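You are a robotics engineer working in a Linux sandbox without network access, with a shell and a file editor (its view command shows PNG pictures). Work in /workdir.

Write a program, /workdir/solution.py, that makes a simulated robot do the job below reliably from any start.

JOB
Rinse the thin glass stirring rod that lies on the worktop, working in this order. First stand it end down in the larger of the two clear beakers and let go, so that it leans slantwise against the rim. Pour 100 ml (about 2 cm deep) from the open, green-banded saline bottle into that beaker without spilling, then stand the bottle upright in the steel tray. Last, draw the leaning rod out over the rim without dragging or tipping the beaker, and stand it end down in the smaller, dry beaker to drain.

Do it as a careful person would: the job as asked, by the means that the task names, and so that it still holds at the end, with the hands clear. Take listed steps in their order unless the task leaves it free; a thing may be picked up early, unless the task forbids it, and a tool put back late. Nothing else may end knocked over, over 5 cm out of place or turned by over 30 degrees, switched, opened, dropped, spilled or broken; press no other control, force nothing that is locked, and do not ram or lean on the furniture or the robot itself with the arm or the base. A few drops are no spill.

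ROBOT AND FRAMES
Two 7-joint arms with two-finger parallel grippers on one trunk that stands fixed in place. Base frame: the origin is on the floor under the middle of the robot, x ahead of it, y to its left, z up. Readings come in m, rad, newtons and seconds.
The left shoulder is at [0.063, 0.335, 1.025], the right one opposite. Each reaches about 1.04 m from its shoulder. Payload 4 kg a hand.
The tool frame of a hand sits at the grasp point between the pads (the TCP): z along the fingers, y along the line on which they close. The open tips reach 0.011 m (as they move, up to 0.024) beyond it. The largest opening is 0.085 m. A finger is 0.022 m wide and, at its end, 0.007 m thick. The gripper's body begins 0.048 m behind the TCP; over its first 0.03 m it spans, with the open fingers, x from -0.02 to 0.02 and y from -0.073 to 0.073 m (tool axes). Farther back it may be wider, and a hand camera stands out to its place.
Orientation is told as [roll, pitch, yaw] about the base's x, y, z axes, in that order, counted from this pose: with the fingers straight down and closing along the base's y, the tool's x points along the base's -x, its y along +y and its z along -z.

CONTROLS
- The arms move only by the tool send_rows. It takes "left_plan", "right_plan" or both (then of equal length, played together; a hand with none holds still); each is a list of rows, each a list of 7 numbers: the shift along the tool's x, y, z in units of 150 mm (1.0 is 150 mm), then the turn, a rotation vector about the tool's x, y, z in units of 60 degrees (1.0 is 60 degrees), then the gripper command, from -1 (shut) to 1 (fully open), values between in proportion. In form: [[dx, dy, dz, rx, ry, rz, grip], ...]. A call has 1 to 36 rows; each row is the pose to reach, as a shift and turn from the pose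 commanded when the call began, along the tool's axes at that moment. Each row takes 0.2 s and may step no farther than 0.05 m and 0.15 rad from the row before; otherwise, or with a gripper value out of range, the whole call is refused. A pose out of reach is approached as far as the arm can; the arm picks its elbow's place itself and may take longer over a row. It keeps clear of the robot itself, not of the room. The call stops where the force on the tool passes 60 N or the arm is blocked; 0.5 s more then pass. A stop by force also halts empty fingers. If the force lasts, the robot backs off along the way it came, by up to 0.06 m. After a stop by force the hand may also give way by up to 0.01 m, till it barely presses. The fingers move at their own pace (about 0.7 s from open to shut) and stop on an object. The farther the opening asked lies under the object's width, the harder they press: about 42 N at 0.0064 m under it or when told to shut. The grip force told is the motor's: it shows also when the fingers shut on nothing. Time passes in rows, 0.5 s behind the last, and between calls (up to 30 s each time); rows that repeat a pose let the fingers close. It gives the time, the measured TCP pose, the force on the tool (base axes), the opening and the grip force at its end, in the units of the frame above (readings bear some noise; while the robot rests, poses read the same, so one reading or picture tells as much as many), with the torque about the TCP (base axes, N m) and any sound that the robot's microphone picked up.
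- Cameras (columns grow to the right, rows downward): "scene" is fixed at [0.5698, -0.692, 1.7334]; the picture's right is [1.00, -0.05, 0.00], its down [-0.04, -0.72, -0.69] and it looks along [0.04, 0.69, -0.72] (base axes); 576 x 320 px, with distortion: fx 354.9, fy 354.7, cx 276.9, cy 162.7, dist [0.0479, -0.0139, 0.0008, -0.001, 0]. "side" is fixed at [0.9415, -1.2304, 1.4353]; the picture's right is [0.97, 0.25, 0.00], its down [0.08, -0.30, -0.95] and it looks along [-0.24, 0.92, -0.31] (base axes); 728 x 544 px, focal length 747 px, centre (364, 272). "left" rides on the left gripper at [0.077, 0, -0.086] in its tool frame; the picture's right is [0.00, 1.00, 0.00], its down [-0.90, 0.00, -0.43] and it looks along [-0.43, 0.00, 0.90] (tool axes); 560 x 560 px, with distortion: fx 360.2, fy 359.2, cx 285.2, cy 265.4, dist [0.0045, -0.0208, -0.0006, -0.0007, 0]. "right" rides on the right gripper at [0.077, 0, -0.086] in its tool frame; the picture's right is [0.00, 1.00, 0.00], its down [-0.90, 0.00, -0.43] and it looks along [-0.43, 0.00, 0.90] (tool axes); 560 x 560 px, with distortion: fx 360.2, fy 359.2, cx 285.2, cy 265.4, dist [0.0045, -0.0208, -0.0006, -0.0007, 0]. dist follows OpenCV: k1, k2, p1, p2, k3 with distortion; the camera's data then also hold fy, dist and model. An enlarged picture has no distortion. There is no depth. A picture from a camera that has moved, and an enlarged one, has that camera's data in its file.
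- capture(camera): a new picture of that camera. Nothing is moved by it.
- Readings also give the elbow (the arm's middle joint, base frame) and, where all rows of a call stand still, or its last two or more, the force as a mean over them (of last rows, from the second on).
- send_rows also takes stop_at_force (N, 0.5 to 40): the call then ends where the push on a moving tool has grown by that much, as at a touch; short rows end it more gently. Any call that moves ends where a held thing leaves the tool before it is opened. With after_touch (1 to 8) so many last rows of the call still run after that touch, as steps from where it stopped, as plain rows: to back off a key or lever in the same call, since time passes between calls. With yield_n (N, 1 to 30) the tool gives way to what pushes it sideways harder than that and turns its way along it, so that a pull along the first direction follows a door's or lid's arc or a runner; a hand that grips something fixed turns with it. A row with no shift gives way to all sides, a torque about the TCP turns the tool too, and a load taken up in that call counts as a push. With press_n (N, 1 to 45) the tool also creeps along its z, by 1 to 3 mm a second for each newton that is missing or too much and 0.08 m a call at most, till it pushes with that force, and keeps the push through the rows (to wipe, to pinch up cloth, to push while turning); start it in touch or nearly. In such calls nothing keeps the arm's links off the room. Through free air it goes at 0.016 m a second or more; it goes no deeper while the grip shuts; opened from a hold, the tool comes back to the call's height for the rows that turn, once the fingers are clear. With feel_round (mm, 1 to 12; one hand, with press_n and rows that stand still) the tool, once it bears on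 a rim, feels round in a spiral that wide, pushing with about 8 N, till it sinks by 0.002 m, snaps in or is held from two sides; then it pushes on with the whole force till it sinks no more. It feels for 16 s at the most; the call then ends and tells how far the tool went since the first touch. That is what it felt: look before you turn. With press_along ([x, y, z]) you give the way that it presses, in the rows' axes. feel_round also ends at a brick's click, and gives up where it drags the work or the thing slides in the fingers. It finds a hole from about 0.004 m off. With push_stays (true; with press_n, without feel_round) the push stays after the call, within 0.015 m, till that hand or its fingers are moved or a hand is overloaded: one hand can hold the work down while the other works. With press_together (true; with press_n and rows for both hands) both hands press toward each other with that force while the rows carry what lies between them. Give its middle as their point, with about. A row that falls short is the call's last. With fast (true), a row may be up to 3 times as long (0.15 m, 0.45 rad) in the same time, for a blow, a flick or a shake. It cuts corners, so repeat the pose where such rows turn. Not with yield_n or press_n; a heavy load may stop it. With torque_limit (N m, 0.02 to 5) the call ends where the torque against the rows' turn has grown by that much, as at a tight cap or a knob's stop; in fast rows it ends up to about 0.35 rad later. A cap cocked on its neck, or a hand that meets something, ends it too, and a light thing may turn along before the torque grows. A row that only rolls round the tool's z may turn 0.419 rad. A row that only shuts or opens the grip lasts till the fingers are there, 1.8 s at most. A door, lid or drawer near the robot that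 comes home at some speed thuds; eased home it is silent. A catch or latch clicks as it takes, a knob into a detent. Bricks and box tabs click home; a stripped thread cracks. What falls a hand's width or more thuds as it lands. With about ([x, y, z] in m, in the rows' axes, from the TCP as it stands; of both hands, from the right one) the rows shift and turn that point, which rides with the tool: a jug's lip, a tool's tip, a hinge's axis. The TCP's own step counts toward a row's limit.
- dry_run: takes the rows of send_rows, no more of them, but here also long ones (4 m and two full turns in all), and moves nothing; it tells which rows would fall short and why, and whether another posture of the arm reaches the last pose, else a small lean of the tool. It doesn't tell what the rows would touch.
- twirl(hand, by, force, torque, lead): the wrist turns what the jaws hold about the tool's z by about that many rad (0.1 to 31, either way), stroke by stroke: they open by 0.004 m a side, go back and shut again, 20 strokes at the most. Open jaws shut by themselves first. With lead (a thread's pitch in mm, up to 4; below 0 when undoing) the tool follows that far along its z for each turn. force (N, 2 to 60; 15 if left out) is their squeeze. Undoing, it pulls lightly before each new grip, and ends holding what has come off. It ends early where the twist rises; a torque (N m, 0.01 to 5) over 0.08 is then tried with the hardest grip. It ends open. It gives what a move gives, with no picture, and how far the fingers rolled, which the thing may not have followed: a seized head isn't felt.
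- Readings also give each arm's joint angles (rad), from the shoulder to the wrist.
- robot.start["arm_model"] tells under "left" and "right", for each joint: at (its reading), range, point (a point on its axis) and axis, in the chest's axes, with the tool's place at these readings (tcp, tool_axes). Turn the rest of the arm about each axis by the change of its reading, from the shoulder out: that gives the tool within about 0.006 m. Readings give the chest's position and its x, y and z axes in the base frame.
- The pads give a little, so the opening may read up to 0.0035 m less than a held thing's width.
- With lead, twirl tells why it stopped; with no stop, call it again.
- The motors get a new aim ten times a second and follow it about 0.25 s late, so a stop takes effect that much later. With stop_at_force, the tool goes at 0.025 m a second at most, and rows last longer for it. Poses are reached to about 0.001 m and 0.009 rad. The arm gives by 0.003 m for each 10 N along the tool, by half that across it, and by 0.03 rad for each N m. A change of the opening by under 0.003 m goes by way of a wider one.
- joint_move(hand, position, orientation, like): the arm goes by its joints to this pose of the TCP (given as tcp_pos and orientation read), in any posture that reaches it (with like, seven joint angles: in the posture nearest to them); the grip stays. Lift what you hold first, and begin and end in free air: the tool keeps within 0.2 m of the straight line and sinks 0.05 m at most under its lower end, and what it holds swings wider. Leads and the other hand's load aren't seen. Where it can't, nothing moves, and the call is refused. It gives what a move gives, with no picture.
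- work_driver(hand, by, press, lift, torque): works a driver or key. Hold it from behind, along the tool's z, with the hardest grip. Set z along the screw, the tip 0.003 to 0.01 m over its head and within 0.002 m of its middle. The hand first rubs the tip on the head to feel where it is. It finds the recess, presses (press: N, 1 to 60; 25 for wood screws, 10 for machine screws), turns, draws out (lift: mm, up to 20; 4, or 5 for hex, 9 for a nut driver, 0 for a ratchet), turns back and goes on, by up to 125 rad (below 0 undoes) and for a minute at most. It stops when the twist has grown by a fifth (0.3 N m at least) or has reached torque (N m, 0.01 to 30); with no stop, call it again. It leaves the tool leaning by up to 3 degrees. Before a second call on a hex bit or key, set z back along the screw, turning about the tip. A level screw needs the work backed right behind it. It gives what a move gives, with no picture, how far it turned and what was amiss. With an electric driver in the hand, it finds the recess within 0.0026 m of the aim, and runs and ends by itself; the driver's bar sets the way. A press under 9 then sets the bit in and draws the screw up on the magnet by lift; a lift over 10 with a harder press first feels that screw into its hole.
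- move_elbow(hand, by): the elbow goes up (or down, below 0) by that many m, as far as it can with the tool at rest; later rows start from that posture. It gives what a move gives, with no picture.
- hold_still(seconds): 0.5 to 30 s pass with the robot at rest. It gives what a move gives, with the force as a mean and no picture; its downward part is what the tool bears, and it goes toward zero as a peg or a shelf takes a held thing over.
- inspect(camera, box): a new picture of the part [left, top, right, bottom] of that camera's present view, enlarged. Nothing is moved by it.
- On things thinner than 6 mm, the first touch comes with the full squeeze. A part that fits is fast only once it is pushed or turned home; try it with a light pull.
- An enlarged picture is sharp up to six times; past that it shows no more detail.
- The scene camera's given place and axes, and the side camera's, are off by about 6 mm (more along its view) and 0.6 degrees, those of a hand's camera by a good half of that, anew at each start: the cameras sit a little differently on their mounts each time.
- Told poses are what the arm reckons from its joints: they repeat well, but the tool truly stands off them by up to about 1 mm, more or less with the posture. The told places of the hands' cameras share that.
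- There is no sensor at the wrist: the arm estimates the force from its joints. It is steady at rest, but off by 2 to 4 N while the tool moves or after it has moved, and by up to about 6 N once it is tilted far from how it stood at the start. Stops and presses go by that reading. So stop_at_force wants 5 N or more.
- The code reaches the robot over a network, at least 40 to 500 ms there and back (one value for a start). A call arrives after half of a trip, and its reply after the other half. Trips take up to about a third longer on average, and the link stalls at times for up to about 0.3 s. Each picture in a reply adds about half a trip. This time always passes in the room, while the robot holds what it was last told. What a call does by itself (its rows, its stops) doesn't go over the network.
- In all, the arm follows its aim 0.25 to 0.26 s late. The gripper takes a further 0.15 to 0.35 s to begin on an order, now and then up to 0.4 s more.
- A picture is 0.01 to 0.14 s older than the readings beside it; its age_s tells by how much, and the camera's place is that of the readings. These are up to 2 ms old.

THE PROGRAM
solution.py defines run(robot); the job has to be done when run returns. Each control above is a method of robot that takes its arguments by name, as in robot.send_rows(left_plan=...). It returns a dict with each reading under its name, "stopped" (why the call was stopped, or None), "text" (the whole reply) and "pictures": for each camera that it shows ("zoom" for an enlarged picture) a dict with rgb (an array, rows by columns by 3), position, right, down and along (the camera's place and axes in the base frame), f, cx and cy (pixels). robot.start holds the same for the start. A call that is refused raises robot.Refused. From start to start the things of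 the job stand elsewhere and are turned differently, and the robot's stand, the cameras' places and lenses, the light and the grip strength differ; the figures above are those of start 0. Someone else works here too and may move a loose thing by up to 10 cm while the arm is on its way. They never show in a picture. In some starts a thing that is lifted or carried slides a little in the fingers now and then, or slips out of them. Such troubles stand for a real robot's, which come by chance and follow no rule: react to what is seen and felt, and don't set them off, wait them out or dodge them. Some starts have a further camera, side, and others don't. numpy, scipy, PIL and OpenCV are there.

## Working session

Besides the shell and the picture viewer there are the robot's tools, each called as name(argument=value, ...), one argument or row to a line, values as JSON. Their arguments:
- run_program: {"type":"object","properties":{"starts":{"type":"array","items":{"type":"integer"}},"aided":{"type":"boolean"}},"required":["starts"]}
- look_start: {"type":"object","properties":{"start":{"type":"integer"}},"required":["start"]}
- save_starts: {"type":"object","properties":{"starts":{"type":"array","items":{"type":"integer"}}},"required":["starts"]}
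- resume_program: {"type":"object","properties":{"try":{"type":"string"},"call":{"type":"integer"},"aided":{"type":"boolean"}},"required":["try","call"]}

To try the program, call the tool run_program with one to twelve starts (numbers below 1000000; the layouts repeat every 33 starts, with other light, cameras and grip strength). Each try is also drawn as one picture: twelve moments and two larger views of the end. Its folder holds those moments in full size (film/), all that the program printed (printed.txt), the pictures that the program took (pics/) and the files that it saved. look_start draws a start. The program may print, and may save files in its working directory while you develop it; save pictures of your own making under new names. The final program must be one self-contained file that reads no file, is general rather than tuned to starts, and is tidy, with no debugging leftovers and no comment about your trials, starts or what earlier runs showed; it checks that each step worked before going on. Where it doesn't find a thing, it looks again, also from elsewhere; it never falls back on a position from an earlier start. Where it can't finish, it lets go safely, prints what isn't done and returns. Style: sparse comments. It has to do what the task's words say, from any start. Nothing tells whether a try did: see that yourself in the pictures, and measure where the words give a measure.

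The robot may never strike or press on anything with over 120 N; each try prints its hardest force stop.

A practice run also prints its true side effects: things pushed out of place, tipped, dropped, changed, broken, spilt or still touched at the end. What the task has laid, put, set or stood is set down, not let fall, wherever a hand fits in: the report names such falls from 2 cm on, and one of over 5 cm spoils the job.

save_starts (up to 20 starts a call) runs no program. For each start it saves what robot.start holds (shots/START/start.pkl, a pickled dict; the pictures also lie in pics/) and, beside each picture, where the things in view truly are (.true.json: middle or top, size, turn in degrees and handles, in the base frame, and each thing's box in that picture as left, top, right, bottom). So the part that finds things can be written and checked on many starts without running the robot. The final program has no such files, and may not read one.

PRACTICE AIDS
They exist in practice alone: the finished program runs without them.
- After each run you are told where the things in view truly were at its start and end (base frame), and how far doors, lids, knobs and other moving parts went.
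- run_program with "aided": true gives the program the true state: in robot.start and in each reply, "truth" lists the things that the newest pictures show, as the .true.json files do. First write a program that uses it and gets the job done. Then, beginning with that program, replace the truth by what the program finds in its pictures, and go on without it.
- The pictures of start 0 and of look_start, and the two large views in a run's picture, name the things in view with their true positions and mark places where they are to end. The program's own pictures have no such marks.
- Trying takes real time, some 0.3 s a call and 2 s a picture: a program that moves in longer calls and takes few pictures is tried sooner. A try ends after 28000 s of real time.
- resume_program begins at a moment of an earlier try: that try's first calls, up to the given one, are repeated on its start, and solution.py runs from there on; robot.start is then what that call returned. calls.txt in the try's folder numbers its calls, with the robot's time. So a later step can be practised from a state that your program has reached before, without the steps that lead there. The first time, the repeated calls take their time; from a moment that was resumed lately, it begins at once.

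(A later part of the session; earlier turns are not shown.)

```bash
cd /workdir && cat src/c_wfind.py src/c_xfit.py
```

```text
# ---------------------------------------------------------------- level outlines

Outline = namedtuple("Outline", "points normals yaws height channel blur relief")
Sighting = namedtuple("Sighting", "view score place yaw")


def ring(radius):
    angles = np.arange(0, 360, 7.5)
    return radius * heading(angles), angles, [0]


def rectangle(half):
    normals, along = np.repeat([0, 90, 180, 270], 9), np.tile(np.linspace(-0.85, 0.85, 9), 4)
    return (heading(normals) + along[:, None] * heading(normals + 90)) * [*half, 0], normals, range(0, 180, 3)


def stroke(length):
    return np.outer(np.linspace(-0.49, 0.49, 33) * length, X), np.full(33, 90), range(0, 180, 2)


def ridge(middle, one_side, other_side):
    """How far the middle stands above both sides (or below both); a plain edge gives zero."""
    return middle - np.clip(middle, np.minimum(one_side, other_side), np.maximum(one_side, other_side))


def thin_line(width, contrast):
    return lambda at, facing: ridge(at(0), at(-width), at(width)) / contrast


def low_wall(at, facing):
    """A straight dark band: outside the rim where the wall faces the camera, else inside."""
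    step = 0.0085 if facing else -0.0085
    return (ridge(at(step), at(0), at(3 * step)) - np.abs(at(0, 0.005) - at(0, -0.005))) / 0.06


OUTLINES = {
    **{name: Outline(*ring(beaker.radius), beaker.height, "dark", 0.001, thin_line(0.004, 0.06))
       for name, beaker in BEAKERS.items()},
    "bottle": Outline(*ring(COLLAR_RADIUS), COLLAR_HEIGHT, "green", 0.0015, thin_line(0.006, 8.0)),
    "tray": Outline(*rectangle(TRAY_HALF), TRAY_HEIGHT, "dark", 0.0015, low_wall),
    "rod": Outline(*stroke(ROD_LENGTH), ROD_RADIUS, "green", 0.00225, thin_line(0.009, 2.5))}


def level_grid(centre, counts, cell):
    x, y = np.meshgrid(*(np.arange(-n, n + 1) * cell for n in counts), indexing="ij")
    return centre + np.stack([x, y, 0 * x], -1)


def outline_scores(view, outline, foot, reach, cell, yaws):
    """Places round the foot, the outline's best fit (up to 1) at each, and the yaw that gave it."""
    nx, ny = np.ceil(np.ones(2) * reach / cell).astype(int)
    pad = int((norm(outline.points).max() + 0.015) / cell)
    grid = level_grid(foot + outline.height * UP, (nx + pad, ny + pad), cell)
    flat, eye = view.sample(outline.channel, grid, outline.blur), view.pose[:3, 3] - foot

    @cache
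    def response(normal):
        def at(outward, along=0.0):
            dx, dy, _ = (outward * heading(normal) + along * heading(normal + 90)) / cell
            return cv2.warpAffine(flat, np.array([[1, 0, -dy], [0, 1, -dx]]), flat.shape[::-1])

        relief = outline.relief(at, eye @ heading(normal) > 0.15 * eye[2])
        return np.nan_to_num(np.tanh(relief)) / len(outline.points)

    best, best_yaw = np.full((2, 2 * nx + 1, 2 * ny + 1), -1, np.float32)
    for yaw in yaws:
        cells = np.rint(outline.points @ turn(np.radians(yaw) * UP).T / cell).astype(int) + pad
        score = np.zeros_like(best)
        for (i, j, _), normal in zip(cells, np.rint((outline.normals + yaw) / 15) % 24 * 15):
            score += response(normal)[i:i + 2 * nx + 1, j:j + 2 * ny + 1]
        best_yaw[score > best] = yaw
        np.maximum(best, score, out=best)
    return level_grid(foot, (nx, ny), cell), best, best_yaw


def peak(scores):
    return np.unravel_index(np.argmax(scores), scores.shape)


def sight(views, outline, foot, reach, slack):
    """Search all views together, then place the outline finely in each view by itself."""
    cell, window = 0.002, 2 * round(slack / 0.002) + 1
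    results = [outline_scores(view, outline, foot, reach, cell, outline.yaws) for view in views]
    agreed = sum(ndimage.maximum_filter(scores, window).clip(0) ** 2 for _, scores, _ in results)
    spot = results[0][0][peak(ndimage.uniform_filter(agreed, window))]
    near = norm(results[0][0] - spot) < 1.5 * slack
    yaw = max((scores[near].max(), yaws[near][scores[near].argmax()]) for _, scores, yaws in results)[1]
    fine_yaws = yaw + np.arange(-3, 3.1, 0.5) if len(outline.yaws) > 1 else [0]
    sightings = []
    for view in views:
        places, scores, yaws = outline_scores(view, outline, spot, 1.5 * slack + cell, 0.0007, fine_yaws)
        top = peak(scores)
        weights = (scores - 0.9 * scores[top]).clip(1e-9) * (norm(places - places[top]) < 4 * outline.blur)
        place = np.tensordot(weights, places, 2) / weights.sum(dtype=float)
        sightings.append(Sighting(view, float(scores[top]), place, float(yaws[top])))
    return sightings


def worktop_height(views, middle, reach):
    """The height at which the views agree best."""
    def agreement(z):
        flats = [view.sample("dark", level_grid([*middle, z], (reach / 0.005).astype(int), 0.005), 0.003)
                 for view in views]
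        details = np.nan_to_num([np.tanh(10 * (flat - cv2.GaussianBlur(flat, (0, 0), 3))) for flat in flats])
        return (details.sum(0) ** 2).sum() / (details ** 2).sum()
    return max(np.arange(0.7, 1.0, 0.006), key=agreement)


def calibrate(sightings, tweaks):
    """Fit the cameras' mounting errors so that the sightings agree; gives the things' feet."""
    names = list(sightings)
    marks = [(k, OUTLINES[name].height, s.view, s.view.project(s.place + OUTLINES[name].height * UP))
             for k, name in enumerate(names) for s in sightings[name]]
    spread = np.outer([2 if camera == "scene" else 1 for camera in tweaks], [0.0025] * 2 + [0.005] * 4)

    def unpack(x):
        tweaks.update(zip(tweaks, x[:spread.size].reshape(-1, 6) * spread))
        return np.c_[x[spread.size:-1].reshape(-1, 2), np.full(len(names), x[-1])]

    def residuals(x):
        feet = unpack(x)
        misses = np.array([(view.project(feet[k] + height * UP) - pixel) * view.pixel_size(feet[k]) / 0.0006
                           for k, height, view, pixel in marks])
        return np.r_[x[:spread.size], (misses / np.sqrt(1 + norm(misses) ** 1.5 / 6)[:, None]).ravel()]

    feet = np.array([np.median([s.place for s in sightings[name]], 0) for name in names])
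    start = np.r_[np.zeros(spread.size), feet[:, :2].ravel(), feet[0, 2]]
    return dict(zip(names, unpack(least_squares(residuals, start, x_scale="jac", max_nfev=40).x)))


# ---------------------------------------------------------------- things in space

def combinations(*ranges):
    return np.array(list(product(*ranges)), float)


def climb(score, start, steps, rounds=4):
    """Pattern search for the parameters that score best; `score` takes a batch of them."""
    moves = combinations(*[(0, -1, 1)] * len(start))
    for halvings in np.repeat(range(rounds), 3):
        trials = start + moves * steps / 2 ** halvings
        start = trials[np.argmax(score(trials))]
    return start


def soften(strength, contrast):
    return np.nan_to_num(strength / (np.abs(strength) + contrast))


def stick_ridges(view, ends, fractions, channel):
    """Ridge strength along thin sticks [count, 2, 3], and how squarely each point is seen."""
    along = ends[:, 1:] - ends[:, :1]
    points = ends[:, :1] + fractions[:, None] * along
    across = np.cross(unit(along), unit(points - view.pose[:3, 3]))
    side = 0.009 * unit(across)
    return ridge(*view.sample(channel, np.array([points, points - side, points + side]), 0.002)), norm(across)


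def rod_scores(views, ends):
    """Fit of rods to each view; the tint has to run along the rod and stop at its ends."""
    fractions = np.arange(-0.07, 1.08, 0.02)
    inward = np.minimum(fractions, 1 - fractions)
    weights = (inward > 0) + np.sign(inward) * (inward < 0.08)
    scores = []
    for view in views:
        strength, squareness = stick_ridges(view, ends, fractions, "green")
        scores.append(soften(strength * (strength < 25), 3) * squareness ** 0.5 @ weights / weights.sum())
    return np.array(scores)


def fit_rod(views, candidates, costs=0.0):
    """The best of the candidate rods [count, 2, 3], refined, and its score in each view."""
    scores = np.concatenate([rod_scores(views, part).clip(0.1).sum(0)
                             for part in np.array_split(candidates, len(candidates) // 1000 + 1)])
    rod = rod_between(*candidates[np.argmax(scores - costs)])

    def ends(x):
        return apply(rod, x[:, [[0, 1, 4], [2, 3, 4]]] + np.outer([0, ROD_LENGTH], UP))

    best = ends(climb(lambda x: rod_scores(views, ends(x)).clip(0.1).sum(0) - 1000 * (x ** 2).sum(1),
                      np.zeros(5), 0.003)[None])
    return rod_between(*best[0]), rod_scores(views, best)[:, 0]


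def lying_candidates(sighting, before):
    """Rods that look like the sighting, flat or propped up on something low, and how unlikely each is."""
    slides, *rises = combinations(np.arange(-0.09, 0.091, 0.003), *[(0, 0.02, 0.035)] * 2).T
    rises = np.transpose(rises)[..., None]
    along = np.add.outer(slides, [-ROD_LENGTH / 2, ROD_LENGTH / 2])[..., None]
    ends = sighting.place + ROD_RADIUS * UP + along * heading(sighting.yaw)
    rays = sighting.view.pose[:3, 3] - ends
    ends = ends + rises * rays / rays[..., 2:]
    moved = 0 if before is None else norm((ends - rod_ends(before)).mean(1))
    return ends, 0.1 * rises.any((1, 2)) + np.minimum(3 * moved, 0.08)


def leaning_candidates(foot, beaker):
    azimuth, skew = combinations(range(0, 360, 3), range(-40, 41, 10)).T
    inner = beaker.radius - BEAKER_WALL - ROD_RADIUS
    low = foot - inner * heading(azimuth + skew) + (BEAKER_FLOOR + ROD_RADIUS) * UP
    along = unit(foot + inner * heading(azimuth) + beaker.height * UP - low)
    return np.stack([low - ROD_RADIUS * along, low + (ROD_LENGTH - ROD_RADIUS) * along], 1)


def slipped(held, slips):
    """The held pose after slips (along its axis, across it, sideways, pivot between the pads)."""
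    along, across = held[:3, 2], np.cross(Y, held[:3, 2])
    poses = np.tile(held, (len(slips), 1, 1))
    poses[:, :3, 3] += slips[:, :3] @ [along, across, Y]
    poses[:, :3] = turn(slips[:, 3:] * Y) @ poses[:, :3]
    return poses


def fit_held_rod(views, tool, held):
    """The rod's pose in the hand; the hand's own view shows only where its top is."""
    own, *others = views
    askance = np.array([min(2.5 * abs(unit(view.pose[:3, 3] - tool[:3, 3]) @ tool[:3, 1]), 1) for view in others])
    fractions = np.linspace(0.97, 1.03, 12)

    def score(slips):
        ends = rod_ends(tool @ slipped(held, slips))
        strength, squareness = stick_ridges(own, ends, fractions, "green")
        top = 0.02 * (soften(strength, 3) * squareness ** 2) @ np.sign(1 - fractions)
        doubt = (np.maximum(-5 * slips[:, 0], 15 * slips[:, 0]) + 2000 * norm(slips[:, 1:3]) ** 2
                 + np.minimum(0.3 * np.abs(slips[:, 3]), 0.12))
        return top + askance @ (rod_scores(others, ends) - 0.04).clip(0) - doubt

    slips = combinations([0], (-0.003, 0, 0.003), (-0.003, 0, 0.003), np.radians(np.arange(-84, 85)))
    slips = slips[np.argmax(score(slips))] + np.outer(np.arange(-0.024, 0.001, 0.002), [1, 0, 0, 0])
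    best = climb(score, slips[np.argmax(score(slips))], np.array([0.002, 0.002, 0.002, 0.01]))[None]
    seen = askance * rod_scores(others, rod_ends(tool @ slipped(held, best)))[:, 0]
    needed = 0.15 + min(0.6 * abs(best[0, 3]), 0.13)
    return slipped(held, best * [1, 1, 0, 1])[0] if seen.max() > needed else None


def fit_held_bottle(view, tool, held):
    """The bottle's pose in the hand, from its collar in the hand's own picture."""
    circles = np.multiply.outer(COLLAR_RADIUS + np.array([0, -0.005, 0.005]), ring(1)[0]) + COLLAR_HEIGHT * UP

    def score(slips):
        points = np.array([apply(tool @ slipped(held, slips), circle) for circle in circles])
        return soften(ridge(*view.sample("green", points, 0.001)), 25).mean(1) - 0.05 * np.abs(slips[:, 3])

    slips = combinations(np.arange(-0.04, 0.02, 0.003), np.arange(-0.02, 0.021, 0.002), (-0.001, 0.001),
                         np.radians(np.arange(-30, 31, 10)))
    best = climb(score, slips[np.argmax(score(slips))], np.array([0.002, 0.002, 0.001, 0.035]))[None]
    return slipped(held, best)[0] if score(best)[0] > 0.3 else None


def liquid_scores(view, foot, depths):
    """Fit of a tinted surface at each depth in the large beaker, where the rim does not hide it."""
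    beaker, eye, outward = BEAKERS["large"], view.pose[:3, 3] - foot, heading(np.arange(0, 360, 3))
    edge = (BORE_RADIUS + 0.001) * outward + np.multiply.outer(BEAKER_FLOOR + depths, UP)[:, None]
    inside, outside = view.sample("blue", np.array([foot + edge + d * outward for d in (-0.0025, 0.0025)]), 0.001)
    at_rim = edge + (eye - edge) * (beaker.height - edge[..., 2:]) / (eye - edge)[..., 2:]
    weights = np.abs(outward @ eye) * np.clip(np.abs(norm(at_rim[..., :2]) - beaker.radius) / 0.002 - 1, 0.02, 1)
    return np.average(soften(inside - outside, 4), 1, weights)


def find_pumps(views, middle, reach):
    """Obstacles for tall pump bottles, which are told by their blue heads and white nozzles."""
    heights = np.arange(0.17, 0.27, 0.008)
    grid = level_grid(middle, (reach / 0.008).astype(int), 0.008)[:, :, None] + np.outer(heights, UP)
    blue = np.array([view.sample("blue", grid, 0.002) for view in views])
    solid = (blue > 35).sum(0) >= np.maximum(np.isfinite(blue).sum(0) - 1, 4)
    labels, count = ndimage.label(solid, np.ones((3, 3, 3)))
    obstacles = []
    for label in range(1, count + 1):
        head = grid[labels == label].mean(0)
        nozzles = head - 0.006 * UP + np.multiply.outer([0, 0.085], heading(np.arange(0, 360, 4))).swapaxes(0, 1)
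        darkness = sum(soften(stick_ridges(view, nozzles, np.linspace(0.3, 0.85, 12), "dark")[0], 0.1).mean(1)
                       for view in views)
        foot, height = np.r_[head[:2], middle[2]], head[2] - middle[2]
        obstacles += [cylinder(foot, 0.05, height - 0.04), cylinder(foot, 0.022, height + 0.015),
                      capsule(*nozzles[np.argmin(darkness)], 0.018)]
    return obstacles
```

```bash
cd /workdir && cat src/d_plan.py
```

```text
# ---------------------------------------------------------------- planning

Option = namedtuple("Option", "cost path info")
Plan = namedtuple("Plan", "cost path info first last")


def leaning_rod(foot, beaker, azimuth, slack=0.0):
    """Pose of a rod that leans toward the azimuth, `slack` clear of floor, wall and rim."""
    inner = beaker.radius - BEAKER_WALL - ROD_RADIUS - slack
    low = foot - inner * heading(azimuth) + (BEAKER_FLOOR + ROD_RADIUS + slack) * UP
    along = unit(foot + inner * heading(azimuth) + beaker.height * UP - low)
    return frame(axes_from(along, UP), low - ROD_RADIUS * along)


def rod_ends(rod):
    return apply(rod, np.outer([0, ROD_LENGTH], UP))


def rod_between(foot, top):
    along = unit(top - foot)
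    return frame(axes_from(along, np.eye(3)[np.argmin(np.abs(along))]), foot)


def realignment(rod, ends):
    """The least motion that brings the rod to these ends, given in either order."""
    foot, top = rod_ends(rod)
    ends = ends if (ends[1] - ends[0]) @ (top - foot) > 0 else ends[::-1]
    along = unit(ends[1] - ends[0])
    twist = Rotation.align_vectors(along[None], rod[None, :3, 2])[0].as_matrix()
    return frame(twist, ends[1] - twist @ top)


def pouring_bottle(foot, toward, facing, tilt):
    """Bottle pose with the lip just inside the large beaker's rim and the body clear of it."""
    beaker, inset = BEAKERS["large"], 0.024
    sin, cos = np.sin(np.radians(tilt)), np.cos(np.radians(tilt))
    below, out = BOTTLE_HEIGHT - np.array(BOTTLE_PROFILE[0]), np.array(BOTTLE_PROFILE[1]) - NECK_RADIUS
    sag = np.interp(-inset - 0.006, out * cos - below * sin, out * sin + below * cos)
    lip = foot + (inset - beaker.radius) * heading(toward) + (beaker.height + max(sag, 0) + 0.011) * UP
    tip = turn(np.radians(tilt) * heading(toward + 90))
    base = lip - tip @ (NECK_RADIUS * heading(toward) + BOTTLE_HEIGHT * UP)
    return frame(tip @ turn(np.radians(facing) * UP), base)


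class Planner:
    """Ranks ways to do each step with one arm, among the things as last seen."""

    def __init__(self, arm, things, table, eyes, others=()):
        self.arm, self.things, self.table, self.eyes, self.others = arm, things, table, eyes, list(others)

    def obstacles(self, *without):
        things = {k: v for k, v in self.things.items() if k not in without}
        found = [cylinder(things[k], b.radius + 0.003, b.height + 0.001)
                 for k, b in BEAKERS.items() if k in things]
        if "bottle" in things:
            found += [cylinder(things["bottle"], BOTTLE_RADIUS, 0.11),
                      cylinder(things["bottle"], 0.021, BOTTLE_HEIGHT)]
        if "tray" in things:
            found.append(slab(things["tray"], TRAY_HALF + 0.002, TRAY_HEIGHT))
        if "rod" in things:
            found.append(capsule(*rod_ends(things["rod"]), ROD_RADIUS + 0.003))
        if "table" not in without:
            found.append(lambda p: p[..., 2] - self.table + 0.01)
        return found + things.get("clutter", []) + self.others

    def sweep_cost(self, paths, balls, *without, **margins):
        return gap_cost(clearance(densify(paths, 0.03, 0.25), balls, self.obstacles(*without)), **margins)

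    def blind_cost(self, paths, balls, spot):
        """Cost of hiding the spot from the cameras that watch."""
        hidden = np.clip([-clearance(paths, balls, [capsule(spot, eye, 0.04)]) / 0.03 for eye in self.eyes], 0, 1)
        return 0.4 * hidden.sum(0) + 3 * hidden.min(0)

    def ranked(self, options, *checks):
        """Add reach and the checks to each option's cost; gives those that pass, best first."""
        paths = np.array([o.path for o in options])
        cost = np.array([o.cost for o in options]) + self.arm.reach_cost(paths)
        for check in checks:
            alive = np.flatnonzero(np.isfinite(cost))
            for first in range(0, len(alive), 200):
                part = alive[first:first + 200]
                cost[part] += check(paths[part])
        return [Option(cost[i], paths[i], options[i].info) for i in np.argsort(cost) if np.isfinite(cost[i])]

    def high(self, pose):
        """The pose at travel height, drawn toward the shoulder where reach demands it."""
        pose = raised_to(pose, self.table + TRAVEL_HEIGHT)
        wrist = self.arm.wrist(pose) - self.arm.shoulder
        room = np.sqrt(max((self.arm.span - 0.06) ** 2 - wrist[2] ** 2, 0.01))
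        return shifted(pose, min(room / norm(wrist[:2]) - 1, 0) * wrist * [1, 1, 0])

    def rod_picks(self):
        """Paths are: entry, look, grasp, lifted. Info is the rod in the tool frame."""
        ends = rod_ends(self.things["rod"])
        options = []
        for (foot, top), flip, inset, lean in product((ends, ends[::-1]), (1, -1),
                                                      (ROD_GRIP_INSET, 0.016), (0, 20, 35)):
            along = unit(top - foot)
            square = -axes_from(along, UP)[:, 0]
            sin, cos = np.sin(np.radians(lean)), np.cos(np.radians(lean))
            axes = axes_from(cos * square - sin * along, flip * along)
            depth = TIP_REACH + (0.011 * sin - ROD_RADIUS + 0.0005) / cos
            grasp = backed(frame(axes, top - inset * along), depth)
            look = shifted(grasp, 0.05 * UP)
            held = np.linalg.inv(grasp) @ rod_between(foot, top)
            options.append(Option(lean / 10 + (inset < ROD_GRIP_INSET) + 0.5 * (flip < 0),
                                  [self.high(look), look, grasp, look], held))
        return self.ranked(
            options,
            lambda p: self.sweep_cost(p[:, :3], hand_balls(0.024), "rod", "table", "tray"),
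            lambda p: self.sweep_cost(p[:, 1:3], hand_balls(0.024), "rod", "table", least=0, ample=0.012))

    def rod_draws(self, name):
        rod = self.things["rod"]
        along, top = rod[:3, 2], rod_ends(rod)[1]
        out = self.things[name] + (BEAKERS[name].height + 0.03) * UP - rod[:3, 3]
        options = []
        slants = {90: 0, 55: 0.5, 35: 2, 20: 2.5}
        for slant, spin, flip in product(slants, range(0, 360, 20), (1, -1)):
            side = turn(np.radians(spin) * along) @ axes_from(along, UP)[:, 0]
            fingers = np.sin(np.radians(slant)) * side - np.cos(np.radians(slant)) * along
            grasp = backed(frame(axes_from(fingers, flip * along), top - ROD_GRIP_INSET * along), 0.008)
            look, drawn = backed(grasp, 0.065), shifted(grasp, out)
            held = np.linalg.inv(grasp) @ frame(axes_from(along, side), rod[:3, 3])
            options.append(Option(slants[slant] + 2 * grasp[2, 1] ** 2 + max(0, -grasp[2, 0]),
                                  [self.high(look), look, grasp, drawn], held))
        return self.ranked(options, lambda p: self.sweep_cost(p, hand_balls(0.035), "rod", name),
                           lambda p: self.sweep_cost(p[:, 1:3], hand_balls(0.035), "rod", ample=0.018))

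    def rod_stands(self, name, held, lean_costs):
        """Paths are: hover, release, backed off, high."""
        foot, beaker, to_tool = self.things[name], BEAKERS[name], np.linalg.inv(held)
        options = []
        for azimuth, cost in lean_costs.items():
            rod = leaning_rod(foot, beaker, azimuth, slack=0.0055)
            cost += 4 * max(rod[:3, 2] @ unit(self.eyes[0] - rod_ends(rod)[1]) - 0.6, 0)  # seen end-on
            for spin in np.radians(range(0, 360, 15)):
                release = rod @ frame(turn(spin * UP), 0) @ to_tool
                hover = shifted(release, foot + (beaker.height + 0.03) * UP - rod[:3, 3])
                away = backed(release, 0.065)
                if release[2, 2] < 0.1:
                    options.append(Option(cost + max(0, -release[2, 0]),
                                          [hover, release, away, self.high(away)], azimuth))
        return self.ranked(
            options,
            lambda p: self.sweep_cost(p[:, 1:3], hand_balls(0.035), "rod", ample=0.018),
            lambda p: self.sweep_cost(p, hand_balls(0.035), "rod", name),
            lambda p: self.sweep_cost(p[:, :2], rod_balls(held), "rod", "table", "tray", name))

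    def bottle_picks(self):
        """Paths are: entry, look, grasp, lifted. Info is the bottle in the tool frame."""
        foot = self.things["bottle"]
        options = []
        for azimuth, dip in product(range(-100, 101, 10), (8, 18, 28, 38)):
            grasp = frame(aim(azimuth, dip), foot + BOTTLE_GRIP_HEIGHT * UP)
            look = backed(grasp, 0.075)
            held = np.linalg.inv(grasp) @ frame(turn(np.radians(azimuth) * UP), foot)
            options.append(Option(abs(dip - 20) / 30,
                                  [self.high(look), look, grasp, shifted(grasp, 0.03 * UP)], held))
        return self.ranked(options, lambda p: self.sweep_cost(p, hand_balls(FULL_OPENING), "bottle"))

    def pours(self, held):
        """Paths are: upright beside the beaker, then tilted ever more. Info is (toward, facing)."""
        foot, to_tool = self.things["large"], np.linalg.inv(held)
        options = []
        for facing, offset in product(range(-90, 91, 15), (-120, -105, -90, -75, -60, -45, 45, 60, 75, 90, 105, 120)):
            toward = facing + offset
            ready = frame(turn(np.radians(facing) * UP), foot - 0.11 * heading(toward) + 0.145 * UP)
            tilted = [pouring_bottle(foot, toward, facing, tilt) for tilt in (45, 60, 90)]
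            tilted[0] = shifted(tilted[0], 0.02 * UP)
            options.append(Option((abs(abs(offset) - 90) / 35) ** 2, np.array([ready] + tilted) @ to_tool,
                                  (toward, facing)))
        hand, bottle = hand_balls(2 * BOTTLE_RADIUS), bottle_balls(held)
        return self.ranked(options, lambda p: self.sweep_cost(p, bottle, "bottle", "large"),
                           lambda p: self.sweep_cost(p, hand, "bottle"),
                           lambda p: self.blind_cost(p[:, :3], np.r_[hand, bottle], foot + 0.03 * UP))

    def bottle_stands(self, held):
        """Paths are: hover, standing, backed off, high."""
        tray, to_tool = self.things["tray"], np.linalg.inv(held)
        options = []
        for facing, along in product(range(-90, 91, 10), (0, -0.02, 0.02, -0.04, 0.04)):
            spot = tray[:3, 3] + along * tray[:3, 0] + TRAY_FLOOR * UP
            standing = frame(turn(np.radians(facing) * UP), spot) @ to_tool
            away = backed(standing, 0.075)
            options.append(Option(abs(along) * 15,
                                  [shifted(standing, 0.04 * UP), standing, away, self.high(away)], None))
        return self.ranked(
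            options,
            lambda p: self.sweep_cost(p, hand_balls(FULL_OPENING), "bottle", "tray", "table"),
            lambda p: self.sweep_cost(p[:, 1:3], hand_balls(FULL_OPENING), "bottle", least=0, ample=0.01),
            lambda p: self.sweep_cost(p[:, :2], bottle_balls(held), "bottle", "tray", "table"))

    def asides(self, pose):
        """Places toward the arm's own side, out of the cameras' way."""
        pose = raised_to(pose, self.table + 0.15)
        places = [self.things["large"][1] + self.arm.side * distance for distance in (0.25, 0.18, 0.1)]
        return [Option(2 * k, [shifted(pose, [-back, y - pose[1, 3], 0])], None)
                for k, y in enumerate(places) for back in (0, 0.08)]

    def returns(self, name, path, slip):
        """Ways to where the held thing was taken, if possible with its slip made up for."""
        options = [Option(0, path @ slip, None), Option(5, path, None)]
        return self.ranked(options, lambda p: self.sweep_cost(p, hand_balls(self.arm.width), name, least=-0.005))

    def carry(self, pose, posture, name, held, options):
        """Best plan that takes the held thing from here into one of the options.

        Its path is the present pose, three way points, then the option's path.
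        """
        rod = name == "rod"
        load, hand = (rod_balls(held), hand_balls(0.006)) if rod else (bottle_balls(held), hand_balls(0.06))
        efforts = [norm(np.array(difference(pose, option.path[0]))) @ [2, 0.5] for option in options]
        options = [option._replace(cost=option.cost + effort) for option, effort in zip(options, efforts)]
        options.sort(key=lambda option: option.cost)
        routes = []
        for option, height, back in product(options[:40], (0.045, 0.145, 0.2, 0.26), (0, 0.07, 0.14)):
            turned = pose @ frame(turn(0.5 * rod * difference(pose, option.path[0])[1]), 0)
            leave, arrive = (raised_to(p, p[2, 3] + self.table + height - (p @ held)[2, 3])
                             for p in (turned, option.path[0]))
            retreat = back * unit((self.arm.shoulder - pose[:3, 3]) * [1, 1, 0])
            way = [pose, shifted(pose, retreat), shifted(leave, retreat), arrive]
            detour = back + (3 * abs(height - 0.2) if rod else height)
            routes.append(Option(option.cost + 3 * detour, [*way, *option.path], option.info))
        if not routes:
            return None
        tight = min(clearance(pose[None], balls, self.obstacles(name, "table")) for balls in (load, hand))
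        least = min(0.008, tight - 0.001)
        routes = self.ranked(routes, lambda p: self.sweep_cost(p[:, :5], load, name, "table", least=least),
                             lambda p: self.sweep_cost(p[:, :5], hand, name, "table", least=least))[:200]
        if not routes:
            return None
        cost, last = self.arm.rehearse(np.tile(posture, (len(routes), 1)),
                                       np.array([r.path for r in routes]), self.obstacles(name))
        cost += [r.cost for r in routes]
        best = np.argmin(cost)
        return Plan(cost[best], *routes[best][1:], posture, last[best]) if np.isfinite(cost[best]) else None

    def reaches(self, name, options):
        """Plans for the options from a posture of free choice, best first."""
        options = options[:40]
        if not options:
            return []
        paths = np.array([o.path for o in options])
        first = self.arm.postures(paths[:, 0])
        cost, last = self.arm.rehearse(first.reshape(-1, 7), np.repeat(paths, 6, 0), self.obstacles(name))
        cost, last = cost.reshape(-1, 6) + 0.6 * np.abs(first[..., 2]), last.reshape(first.shape)
        plans = []
        for (i, option), wrist in product(enumerate(options), (0, 1)):
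            k = wrist + 2 * np.argmin(cost[i, wrist::2])
            if np.isfinite(cost[i, k]):
                plans.append(Plan(option.cost + cost[i, k], *option[1:], first[i, k], last[i, k]))
        return sorted(plans, key=lambda plan: plan.cost)

    def with_sequel(self, plans, sequel_cost):
        """The pick that is cheapest together with what has to follow it."""
        best = None
        for tried, plan in enumerate(plans[:24]):
            if best and (tried >= 8 or plan.cost + 3 > best.cost):
                break
            cost = plan.cost + sequel_cost(plan)
            if cost < (best.cost if best else np.inf):
                best = plan._replace(cost=cost)
        return best

    def fetch_rod(self, source, target, lean_costs):
        known = {}

        def stands(held):
            key = tuple(np.round(rod_ends(held), 3).ravel())
            if key not in known:
                known[key] = self.rod_stands(target, held, lean_costs)
            return known[key]

        def sequel_cost(plan):
            stand = self.carry(plan.path[-1], plan.last, "rod", plan.info, stands(plan.info))
            return stand.cost if stand else np.inf

        picks = [pick for pick in (self.rod_draws(source) if source else self.rod_picks()) if stands(pick.info)]
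        picks.sort(key=lambda pick: pick.cost + stands(pick.info)[0].cost)
        return self.with_sequel(self.reaches("rod", picks), sequel_cost)

    def fetch_bottle(self, to_pour):
        def sequel_cost(plan):
            steps = [self.bottle_stands] + [self.pours] * to_pour
            sequels = [self.carry(plan.path[-1], plan.last, "bottle", plan.info, s(plan.info)) for s in steps]
            return sum(s.cost if s else np.inf for s in sequels)
        return self.with_sequel(self.reaches("bottle", self.bottle_picks()), sequel_cost)

    def lean_costs(self):
        """How much a rod leaning each way in the large beaker would hinder the later steps."""
        costs = {}
        for azimuth in range(0, 360, 30):
            rod = leaning_rod(self.things["large"], BEAKERS["large"], azimuth)
            later = Planner(self.arm, {**self.things, "rod": rod}, self.table, self.eyes)
            picks = later.bottle_picks()
            steps = [picks, later.rod_draws("large")]
            steps += [step(picks[0].info) if picks else [] for step in (later.pours, later.bottle_stands)]
            costs[azimuth] = sum(options[0].cost if options else 15 for options in steps)
        return {azimuth: cost - min(costs.values()) for azimuth, cost in costs.items()}
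```

```bash
cd /workdir && cat src/e_bench.py
```

```text
# ---------------------------------------------------------------- keeping track of the worktop

AREA_MIDDLE, AREA_REACH = np.array([0.76, 0.0]), np.array([0.32, 0.52])
STATIONS = [((0.54, 0.0, 1.38), 35), ((0.58, 0.36, 1.32), -35), ((0.42, 0.2, 1.33), 0)]
PERCH = (0.44, 0.44, 1.5), 0


def around(points, margins):
    return (np.reshape(points, (-1, 1, 3)) + combinations(*[(-1, 1)] * 3) * margins).reshape(-1, 3)


def place_of(thing):
    return thing[:3, 3] if thing.ndim == 2 else thing


def steepness(sighting):
    return unit(sighting.view.pose[:3, 3] - sighting.place)[2]


def consensus(sightings):
    """Place, yaw and weight of the sightings together; clear views from above count most."""
    weights = [(s.score * steepness(s)) ** 4 for s in sightings]
    place, yaw = (np.average(values, 0, weights) for values in zip(*((s.place, s.yaw) for s in sightings)))
    return place, yaw, sum(weights)


class Bench:
    """Where the things are. One arm works while the other watches from a perch."""

    def __init__(self, robot):
        readings = dict(robot.start)
        self.worker, self.watcher = Arm(robot, "right", readings), Arm(robot, "left", readings)
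        self.tweaks = {camera: np.zeros(6) for camera in ("left", "right", "scene")}
        self.lenses = {camera: View(camera, readings["pictures"][camera], self.tweaks) for camera in self.tweaks}
        self.mounts = {arm.name: np.linalg.inv(arm.pose) @ self.lenses[arm.name].told
                       for arm in (self.worker, self.watcher)}
        self.things, self.weights = {}, {}
        self.table, self.fixed_cameras, self.surveys = None, [], 0

    def take(self, camera, points=None):
        """A new picture, enlarged on the points if there are any."""
        if points is not None:
            lens = self.lenses[camera]
            poses = {arm.name: arm.pose @ self.mounts[arm.name] for arm in (self.worker, self.watcher)}
            pixels = np.clip(lens.project(points, poses.get(camera)), 0, lens.size).astype(int)
            extent = np.ptp(pixels, axis=0)
            if extent.min() > 30 and (extent / lens.size).max() < 0.85:
                box = np.r_[pixels.min(0), pixels.max(0)].tolist()
                reply = self.worker.call("inspect", camera=camera, box=box)
                return View(camera, reply["pictures"]["zoom"], self.tweaks)
        return View(camera, self.worker.call("capture", camera=camera)["pictures"][camera], self.tweaks)

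    def station_pose(self, arm, station, target=None):
        place, roll = np.multiply(station[0], [1, arm.side, 1]), np.radians(station[1]) * arm.side
        along = unit((np.array([0.72, 0.06 * arm.side, 0.85]) if target is None else target) - place)
        camera = frame(axes_from(along, np.cross(along, UP)) @ turn(roll * UP), place)
        return camera @ np.linalg.inv(self.mounts[arm.name])

    def perch(self, arm):
        pose = self.station_pose(arm, PERCH)
        if norm(difference(arm.pose, pose)[0]) > 0.01:
            arm.swing(pose)

    def survey(self):
        """Look from several stations, calibrate the cameras and find everything."""
        views, attempt = [], self.surveys
        self.surveys += 1
        if attempt:
            self.perch(self.worker)
        for arm in (self.watcher, self.worker):
            target = np.array([0.75, 0.2 * arm.side * (-1) ** attempt, 0.85]) if attempt else None
            for station in STATIONS:
                arm.swing(self.station_pose(arm, station, target))
                views.append(self.take(arm.name))
            if arm is self.watcher:
                self.perch(arm)
                views.append(self.take(arm.name))
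        middle = np.r_[AREA_MIDDLE, worktop_height(views, AREA_MIDDLE, AREA_REACH)]

        def search(name, slack):
            sightings = [s for s in sight(views, OUTLINES[name], middle, AREA_REACH, slack) if s.score > 0.42]
            if len(sightings) < 3:
                raise Trouble(f"the {TITLES[name]} was not found")
            return sightings

        marks = {name: search(name, 0.012) for name in (*BEAKERS, "bottle", "rod")}
        self.add_scene_marks(marks)
        feet = calibrate(marks, self.tweaks)
        self.table = middle[2] = feet.pop("rod")[2]
        self.things.update(feet)
        self.weights.update({name: consensus(marks[name])[2] for name in feet})
        self.record("tray", search("tray", 0.004))
        farthest = max(place_of(self.things[name])[0] for name in (*feet, "tray"))
        self.things["clutter"] = find_pumps(views, middle, AREA_REACH)
        self.things["clutter"].append(lambda p: max(farthest + 0.08, 0.97) - p[..., 0])
        if not self.spot_rod(views, ["worktop"]):
            raise Trouble("the rod was not found")

    def add_scene_marks(self, marks):
        """Add what the scene camera sees; it is trusted later only if it can be calibrated."""
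        feet = {name: consensus(sightings)[0] for name, sightings in marks.items()}
        for names, margin in ((list(BEAKERS), 0.07), (["bottle"], 0.08), (["rod"], 0.12)):
            tops = np.array([feet[name] + OUTLINES[name].height * UP for name in names])
            view = self.take("scene", around(tops, [margin, margin, 0.02]))
            for name in names:
                marks[name] += [s for s in sight([view], OUTLINES[name], feet[name], 0.03, 0.002) if s.score > 0.4]
        count = sum(sightings[-1].view.camera == "scene" for sightings in marks.values())
        self.fixed_cameras = ["scene"] if count >= 2 else []

    def record(self, name, sightings):
        place, yaw, self.weights[name] = consensus(sightings)
        self.things[name] = frame(turn(np.radians(yaw) * UP), place) if name == "tray" else place

    def follow(self, views, name):
        """Look for the thing at and round its last place; tells whether it was seen."""
        old = place_of(self.things[name])
        here, best = ([s for s in sight(views, OUTLINES[name], old, reach, 0.003) if s.score > faint]
                      for reach, faint in ((0.002, 0.28), (0.13, 0.4)))
        support, rival = (sum(s.score ** 2 for s in sightings) for sightings in (here, best))
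        if rival > max(0.3, 1.3 * support):
            here = best
        if here:
            place, _, weight = consensus(here)
            leeway = (0.012 if name == "tray" else 0.004) / max(map(steepness, here))
            if norm(place - old) > leeway or weight > self.weights[name]:
                self.record(name, here)
        return bool(here)

    def looks(self, points):
        """Pictures of the points, again and again, with the watcher at ever other stations."""
        try:
            for station in [None] + STATIONS[::-1]:
                if station:
                    pose = self.station_pose(self.watcher, station, points.mean(0))
                    way = densify([self.watcher.pose, pose], 0.03, 0.25)
                    if clearance(way, hand_balls(FULL_OPENING), self.worker.as_obstacles()) < 0.06:
                        continue
                    self.watcher.swing(pose)
                yield [self.take(self.worker.name)] + [self.take(camera, points)
                                                       for camera in [self.watcher.name] + self.fixed_cameras]
        finally:
            self.perch(self.watcher)

    def look(self, points, check, failure):
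        """Look until the check makes something of the pictures; gives what it found."""
        with closing(self.looks(points)) as looks:
            for views in looks:
                found = check(views)
                if found is not None and found is not False:
                    return found
        raise Unseen(failure)

    def spot_rod(self, views, places):
        """Find the rod in one of the places (worktop or a beaker's name); gives that place."""
        fits = []
        for place in places:
            if place in BEAKERS:
                rod, scores = fit_rod(views, leaning_candidates(self.things[place], BEAKERS[place]))
            else:
                sightings = sight(views, OUTLINES["rod"], np.r_[AREA_MIDDLE, self.table], AREA_REACH, 0.004)
                best = max(sightings, key=lambda s: s.score)
                rod, scores = fit_rod(views, *lying_candidates(best, self.things.get("rod")))
                ends = rod_ends(rod)
                over_tray = slab(self.things["tray"], TRAY_HALF, 1)(np.linspace(*ends)).min() < 0
                if not over_tray or ends[:, 2].max() < self.table + 0.01:
                    rod = rod_between(*np.c_[ends[:, :2], [self.table + ROD_RADIUS] * 2])
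            fits.append(((scores - 0.1).clip(0), place, rod))
        scores, place, rod = max(fits, key=lambda fit: fit[0].sum())
        if scores.sum() < 0.22:
            return None
        weight = scores.sum() - scores.max()  # one view alone gives no depth
        if (place not in BEAKERS or weight >= self.weights["rod"]
                or norm(rod_ends(rod) - rod_ends(self.things["rod"])).max() > 0.008):
            self.things["rod"], self.weights["rod"] = rod, weight
        return place

    def volume(self, views):
        """Millilitres in the large beaker, from the liquid's surface and the rim in the same views."""
        depths = np.arange(0, 0.055, 0.0002)
        rims = sight(views, OUTLINES["large"], self.things["large"], 0.002, 0.003)
        scores = [liquid_scores(s.view, s.place, depths) for s in rims if s.score > 0.35]
        sharp = [s for s in scores if s.max() > 0.25 and np.ptp(depths[s > 0.8 * s.max()]) < 0.012]
        return depths[np.argmax(sum(sharp))] * np.pi * BORE_RADIUS ** 2 * 1e6 if sharp else None
```

```bash
cd /workdir && cat src/f_job.py
```

```text
# ---------------------------------------------------------------- the job

def kept_ml(tilt):
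    """What the bottle can hold at this tilt."""
    z = np.arange(0.002, BOTTLE_HEIGHT, 0.0005)
    radius = np.interp(z, *BOTTLE_PROFILE) - 0.001
    u = np.clip((radius[-1] - (BOTTLE_HEIGHT - z) / np.tan(np.radians(tilt))) / radius, -1, 1)
    return (radius ** 2 * (np.arccos(u) - u * np.sqrt(1 - u ** 2))).sum() * 0.0005 * 1e6


def tilt_keeping(ml):
    tilts = np.arange(92, 60, -1.0)
    return np.interp(ml, [kept_ml(tilt) for tilt in tilts], tilts)


class Job(Bench):
    def __init__(self, robot):
        super().__init__(robot)
        self.load = self.held = self.way_back = None
        self.rod_place, self.missed = "worktop", set()
        self.poured, self.steepest = 0.0, None

    def planner(self, arm=None):
        arm = arm or self.worker
        other = self.watcher if arm is self.worker else self.worker
        eyes = [np.multiply(PERCH[0], [1, other.side, 1])] + [self.lenses[c].pose[:3, 3] for c in self.fixed_cameras]
        return Planner(arm, self.things, self.table, eyes, other.as_obstacles() if arm is self.worker else [])

    def check_scene(self, needed):
        """Bring all places up to date; the needed thing has to be seen."""
        def check(views):
            seen = {name for name in TITLES if name not in ("rod", self.load) and self.follow(views, name)}
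            if self.load != "rod" and (needed == "rod" or self.rod_place in BEAKERS):
                place = self.spot_rod(views, [self.rod_place] if self.rod_place else ["worktop", *BEAKERS])
                if place:
                    self.rod_place = place
                    seen.add("rod")
            return needed in seen

        if needed != "rod":
            points = around(place_of(self.things[needed]) + 0.09 * UP, [0.14, 0.14, 0.09])
        elif self.rod_place:
            points = around(rod_ends(self.things["rod"]), [0.11, 0.11, 0.02])
        else:
            points = around(np.r_[AREA_MIDDLE, self.table], [*AREA_REACH, 0.1])
        self.look(points, check, f"the {TITLES[needed]} was not seen")

    def largest_change(self, before):
        def marks(name, thing):
            if name == "rod":
                return np.sort(rod_ends(thing), 0)
            return place_of(thing) / (2 if name == "tray" else 1)
        return max(norm(marks(name, before[name]) - marks(name, self.things[name])).max() for name in TITLES)

    def choose_arm(self, make_plan):
        """Where the worker has no good plan and the watcher has a better one, they swap."""
        plan = make_plan(self.planner())
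        if plan is None or plan.cost > 9:
            other = make_plan(self.planner(self.watcher))
            if other and (plan is None or other.cost + 2 < plan.cost):
                self.perch(self.worker)
                self.worker, self.watcher, plan = self.watcher, self.worker, other
        return plan

    def approach(self, name, opening, make_plan):
        """Bring the open hand before the thing, planning anew if things are moved meanwhile."""
        for attempt in range(5):
            plan = self.choose_arm(make_plan)
            if plan is None:
                raise Trouble(f"there is no clear way to the {TITLES[name]}")
            arm, before = self.worker, dict(self.things)
            entry, look = plan.path[:2]
            arm.swing(entry, plan.first)
            arm.opening = opening
            for way in ([entry], [look]) if attempt < 2 else ([entry, look],):
                arm.move(*way)
                self.check_scene(name)
                if self.largest_change(before) > 0.015:
                    arm.move(entry)
                    break
            else:
                return plan
        raise Trouble(f"the {TITLES[name]} does not stay in place")

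    def gripping(self):
        width = 2 * (ROD_RADIUS if self.load == "rod" else BOTTLE_RADIUS)
        return 0.92 * width - 0.0025 < self.worker.width < width + 0.004

    def check_grip(self):
        if not self.gripping():
            raise Trouble(f"the {TITLES[self.load]} is not in the hand")

    def take_up(self, name, pose, plan):
        """Grip the thing that is at this pose and lift it as planned."""
        arm = self.worker
        grasp, lifted = arm.pose @ np.linalg.inv(plan.path[2]) @ plan.path[2:]
        self.load, self.held, self.weights[name] = name, np.linalg.inv(grasp) @ pose, 0
        self.way_back = np.array([lifted, grasp]), self.held
        arm.grip(0 if name == "rod" else 2 * BOTTLE_RADIUS - 0.012)
        self.check_grip()
        arm.move(lifted, step=0.012)
        self.check_grip()

    def fetch_rod(self, target, lean_costs):
        source = self.rod_place if self.rod_place in BEAKERS else None
        plan = self.approach("rod", 0.035 if source else 0.024, lambda p: p.fetch_rod(source, target, lean_costs))
        arm = self.worker
        grasp = realignment(plan.path[2] @ plan.info, rod_ends(self.things["rod"])) @ plan.path[2]
        if source:
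            arm.move(backed(grasp, 0.05), grasp, step=0.012)
        else:
            arm.move(shifted(grasp, 0.03 * UP), shifted(grasp, 0.006 * UP), step=0.015)
            if arm.lower_to_touch(0.012):
                arm.move(shifted(arm.pose, 0.0015 * UP))
        self.take_up("rod", grasp @ plan.info, plan)

    def fetch_bottle(self, to_pour):
        plan = self.approach("bottle", FULL_OPENING, lambda p: p.fetch_bottle(to_pour))
        offset = self.things["bottle"] - (plan.path[2] @ plan.info)[:3, 3]
        look, grasp = (shifted(pose, offset) for pose in plan.path[1:3])
        self.worker.move(look, grasp, step=0.015)
        self.take_up("bottle", grasp @ plan.info, plan)
        self.check_load()
        if norm(difference(plan.info, self.held)[0]) > 0.016:
            raise PoorGrip("the bottle slid in the fingers")

    def check_load(self):
        """See how the held thing now sits in the fingers."""
        self.check_grip()
        tool = self.worker.pose
        if self.load == "rod":
            held = self.look(around(rod_ends(tool @ self.held), 0.05),
                             lambda views: fit_held_rod(views, tool, self.held), "the rod was not seen in the hand")
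        else:
            held = fit_held_bottle(self.take(self.worker.name), tool, self.held)
            if held is None:
                raise Trouble("the bottle was not seen in the hand")
        self.held = held

    def carry(self, make_options):
        arm, planner = self.worker, self.planner()
        plan = planner.carry(arm.pose, arm.joints, self.load, self.held, make_options(planner))
        if plan is None:
            raise PoorGrip(f"there is no clear way for the {TITLES[self.load]}")
        arm.move(*plan.path[1:5])
        return plan.path[4:], plan.info

    def unless_hidden(self, check, *arguments):
        """What is missed twice at the same point of the job is taken to be hidden by the hand."""
        try:
            check(*arguments)
        except Unseen as unseen:
            if str(unseen) not in self.missed:
                self.missed.add(str(unseen))
                raise

    def carry_to(self, target, make_options):
        """Carry the load to the start of the best option; gives its path, corrected by a last look."""
        self.check_scene(target)
        for _ in range(4):
            before, held = dict(self.things), self.held
            path, info = self.carry(make_options)
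            self.unless_hidden(self.check_load)
            self.unless_hidden(self.check_scene, target)
            slip = held @ np.linalg.inv(self.held)
            if max(self.largest_change(before), norm(slip[:3, 3]), 0.1 * norm(turn_vector(slip[:3, :3]))) < 0.012:
                path = frame(np.eye(3), place_of(self.things[target]) - place_of(before[target])) @ path @ slip
                self.worker.move(path[0], step=0.015)
                return path, info
        raise Trouble(f"the {TITLES[target]} does not stay in place")

    def let_go(self, opening, away):
        self.worker.grip(opening)
        self.load = None
        self.worker.move(away, step=0.015)

    def stand_rod(self, name, lean_costs):
        if self.load != "rod":
            if self.rod_place == name:
                return
            self.fetch_rod(name, lean_costs)
        (_, release, away, high), _ = self.carry_to(name, lambda p: p.rod_stands(name, self.held, lean_costs))
        self.worker.move(release, step=0.012)
        self.rod_place, self.things["rod"] = name, release @ self.held
        self.let_go(0.035, away)
        self.check_scene("rod")
        self.worker.move(high)

    def lean_rod(self):
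        self.stand_rod("large", self.planner().lean_costs())

    def drain_rod(self):
        self.stand_rod("small", {azimuth: 1.5 * max(heading(azimuth)[0], 0) for azimuth in range(0, 360, 20)})

    def enough_poured(self):
        """Read the level, but not through the bottle, whose own liquid would mislead."""
        foot = self.things["large"]

        def check(views):
            if self.load:
                tool, bottle = self.worker.pose[None], bottle_balls(self.held)
                views = [v for v in views if clearance(tool, bottle, [capsule(foot + 0.02 * UP, v.pose[:3, 3], 0.01)]) > 0]
            return self.volume(views) if views else None

        self.poured = self.look(around(foot + 0.06 * UP, [0.045, 0.045, 0.06]), check, "the level was not seen")
        print(f"In the beaker: {self.poured:.0f} ml")
        return self.poured > 0.93 * DOSE_ML

    def next_tilt(self):
        """First no more than the dose even from a full bottle, then most of what is missing."""
        if self.steepest is None:
            return tilt_keeping(BOTTLE_ML - DOSE_ML)
        return tilt_keeping(kept_ml(self.steepest) - 0.8 * (DOSE_ML - self.poured))

    def pour(self):
        if self.steepest and self.enough_poured():
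            return
        if self.load != "bottle":
            self.fetch_bottle(to_pour=True)
        arm = self.worker
        (ready, half, poised, _), direction = self.carry_to("large", lambda p: p.pours(self.held))
        foot = self.things["large"]

        def tilted(tilt):
            return pouring_bottle(foot, *direction, tilt) @ np.linalg.inv(self.held)

        arm.move(half, poised, angle=0.06)
        try:
            tipped = None
            for _ in range(6):
                self.unless_hidden(self.check_scene, "large")
                if norm(self.things["large"] - foot) > 0.008:
                    raise Trouble("the large beaker has moved")
                self.check_load()
                if tipped is not None:
                    self.steepest = angle_between((tipped @ self.held)[:3, 2], UP)
                self.steepest = self.next_tilt()
                tipped = tilted(self.steepest)
                arm.move(*map(tilted, np.linspace(60, self.steepest, 4)), step=0.005, angle=0.012)
                arm.wait(5)
                arm.move(tilted(60), angle=0.05)
                arm.wait(3)
                if self.enough_poured():
                    return
            raise Trouble("the bottle gives too little")
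        finally:
            if self.gripping():
                arm.move(tilted(60), half, ready)

    def in_tray(self):
        local = apply(np.linalg.inv(self.things["tray"]), self.things["bottle"][None])[0]
        return (np.abs(local[:2]) < TRAY_HALF - BOTTLE_RADIUS).all()

    def park_bottle(self):
        if self.load != "bottle":
            if self.in_tray():
                return
            self.fetch_bottle(to_pour=False)
        arm = self.worker
        (hover, standing, away, high), _ = self.carry_to("tray", lambda p: p.bottle_stands(self.held))
        arm.move(shifted(standing, 0.022 * UP), step=0.01)
        if not arm.lower_to_touch(0.035) or arm.pose[2, 3] > standing[2, 3] + 0.009:
            arm.move(hover, step=0.01)
            raise Trouble("the bottle did not meet the tray's floor")
        self.things["bottle"] = np.r_[(arm.pose @ self.held)[:2, 3], self.table + TRAY_FLOOR]
        self.let_go(FULL_OPENING, away)
        self.check_scene("bottle")
        arm.move(high)
        if not self.in_tray():
            raise Trouble("the bottle stands beside the tray")

    def withdraw(self):
        arm = self.worker
        self.load = None
        arm.grip(min(arm.opening + 0.037, FULL_OPENING))
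        if arm.pose[2, 3] < self.table + TRAVEL_HEIGHT - 0.01:
            away = backed(arm.pose, 0.06)
            arm.move(away, self.planner().high(away))

    def put_back(self):
        """Lower the held thing to where it came from, or else to what is straight below."""
        arm, (path, held) = self.worker, self.way_back
        try:
            (_, rest), _ = self.carry(lambda p: p.returns(self.load, path, held @ np.linalg.inv(self.held)))
        except PoorGrip:
            rest = None
        if self.load == "rod" and rest is not None:
            arm.move(shifted(rest, 0.003 * UP), step=0.01)
        else:
            arm.lower_to_touch(arm.pose[2, 3] - self.table)

    def recover(self, name, trouble):
        """After a mishap, clear the view, or let go and find the thing again."""
        arm = self.worker
        arm.wait(1)
        if self.load and self.gripping():
            if not isinstance(trouble, PoorGrip):
                self.carry(lambda p: p.asides(arm.pose))
                return
            self.put_back()
        if name == "rod":
            self.rod_place = None
        elif self.load:
            self.things["bottle"] = np.r_[arm.pose[:2, 3], self.table]
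        self.withdraw()
        self.check_scene(name)

    def give_up(self):
        if self.load and self.gripping():
            self.put_back()
        self.withdraw()


def run(robot):
    job = Job(robot)
    steps = [("find the things", job.survey, None),
             ("lean the rod in the large beaker", job.lean_rod, "rod"),
             ("pour the saline", job.pour, "bottle"),
             ("stand the bottle in the tray", job.park_bottle, "bottle"),
             ("stand the rod in the small beaker", job.drain_rod, "rod")]
    for done, (title, step, handled) in enumerate(steps):
        troubles = []
        while len(troubles) < 6:
            try:
                if troubles and handled:
                    job.recover(handled, troubles[-1])
                step()
                break
            except Trouble as trouble:
                print(f"Could not {title}: {trouble}")
                troubles.append(trouble)
        else:
            if handled:
                with suppress(Trouble):
                    job.give_up()
            print("Not done: " + "; ".join(title for title, _, _ in steps[done:]))
            return
    print("Done")
```

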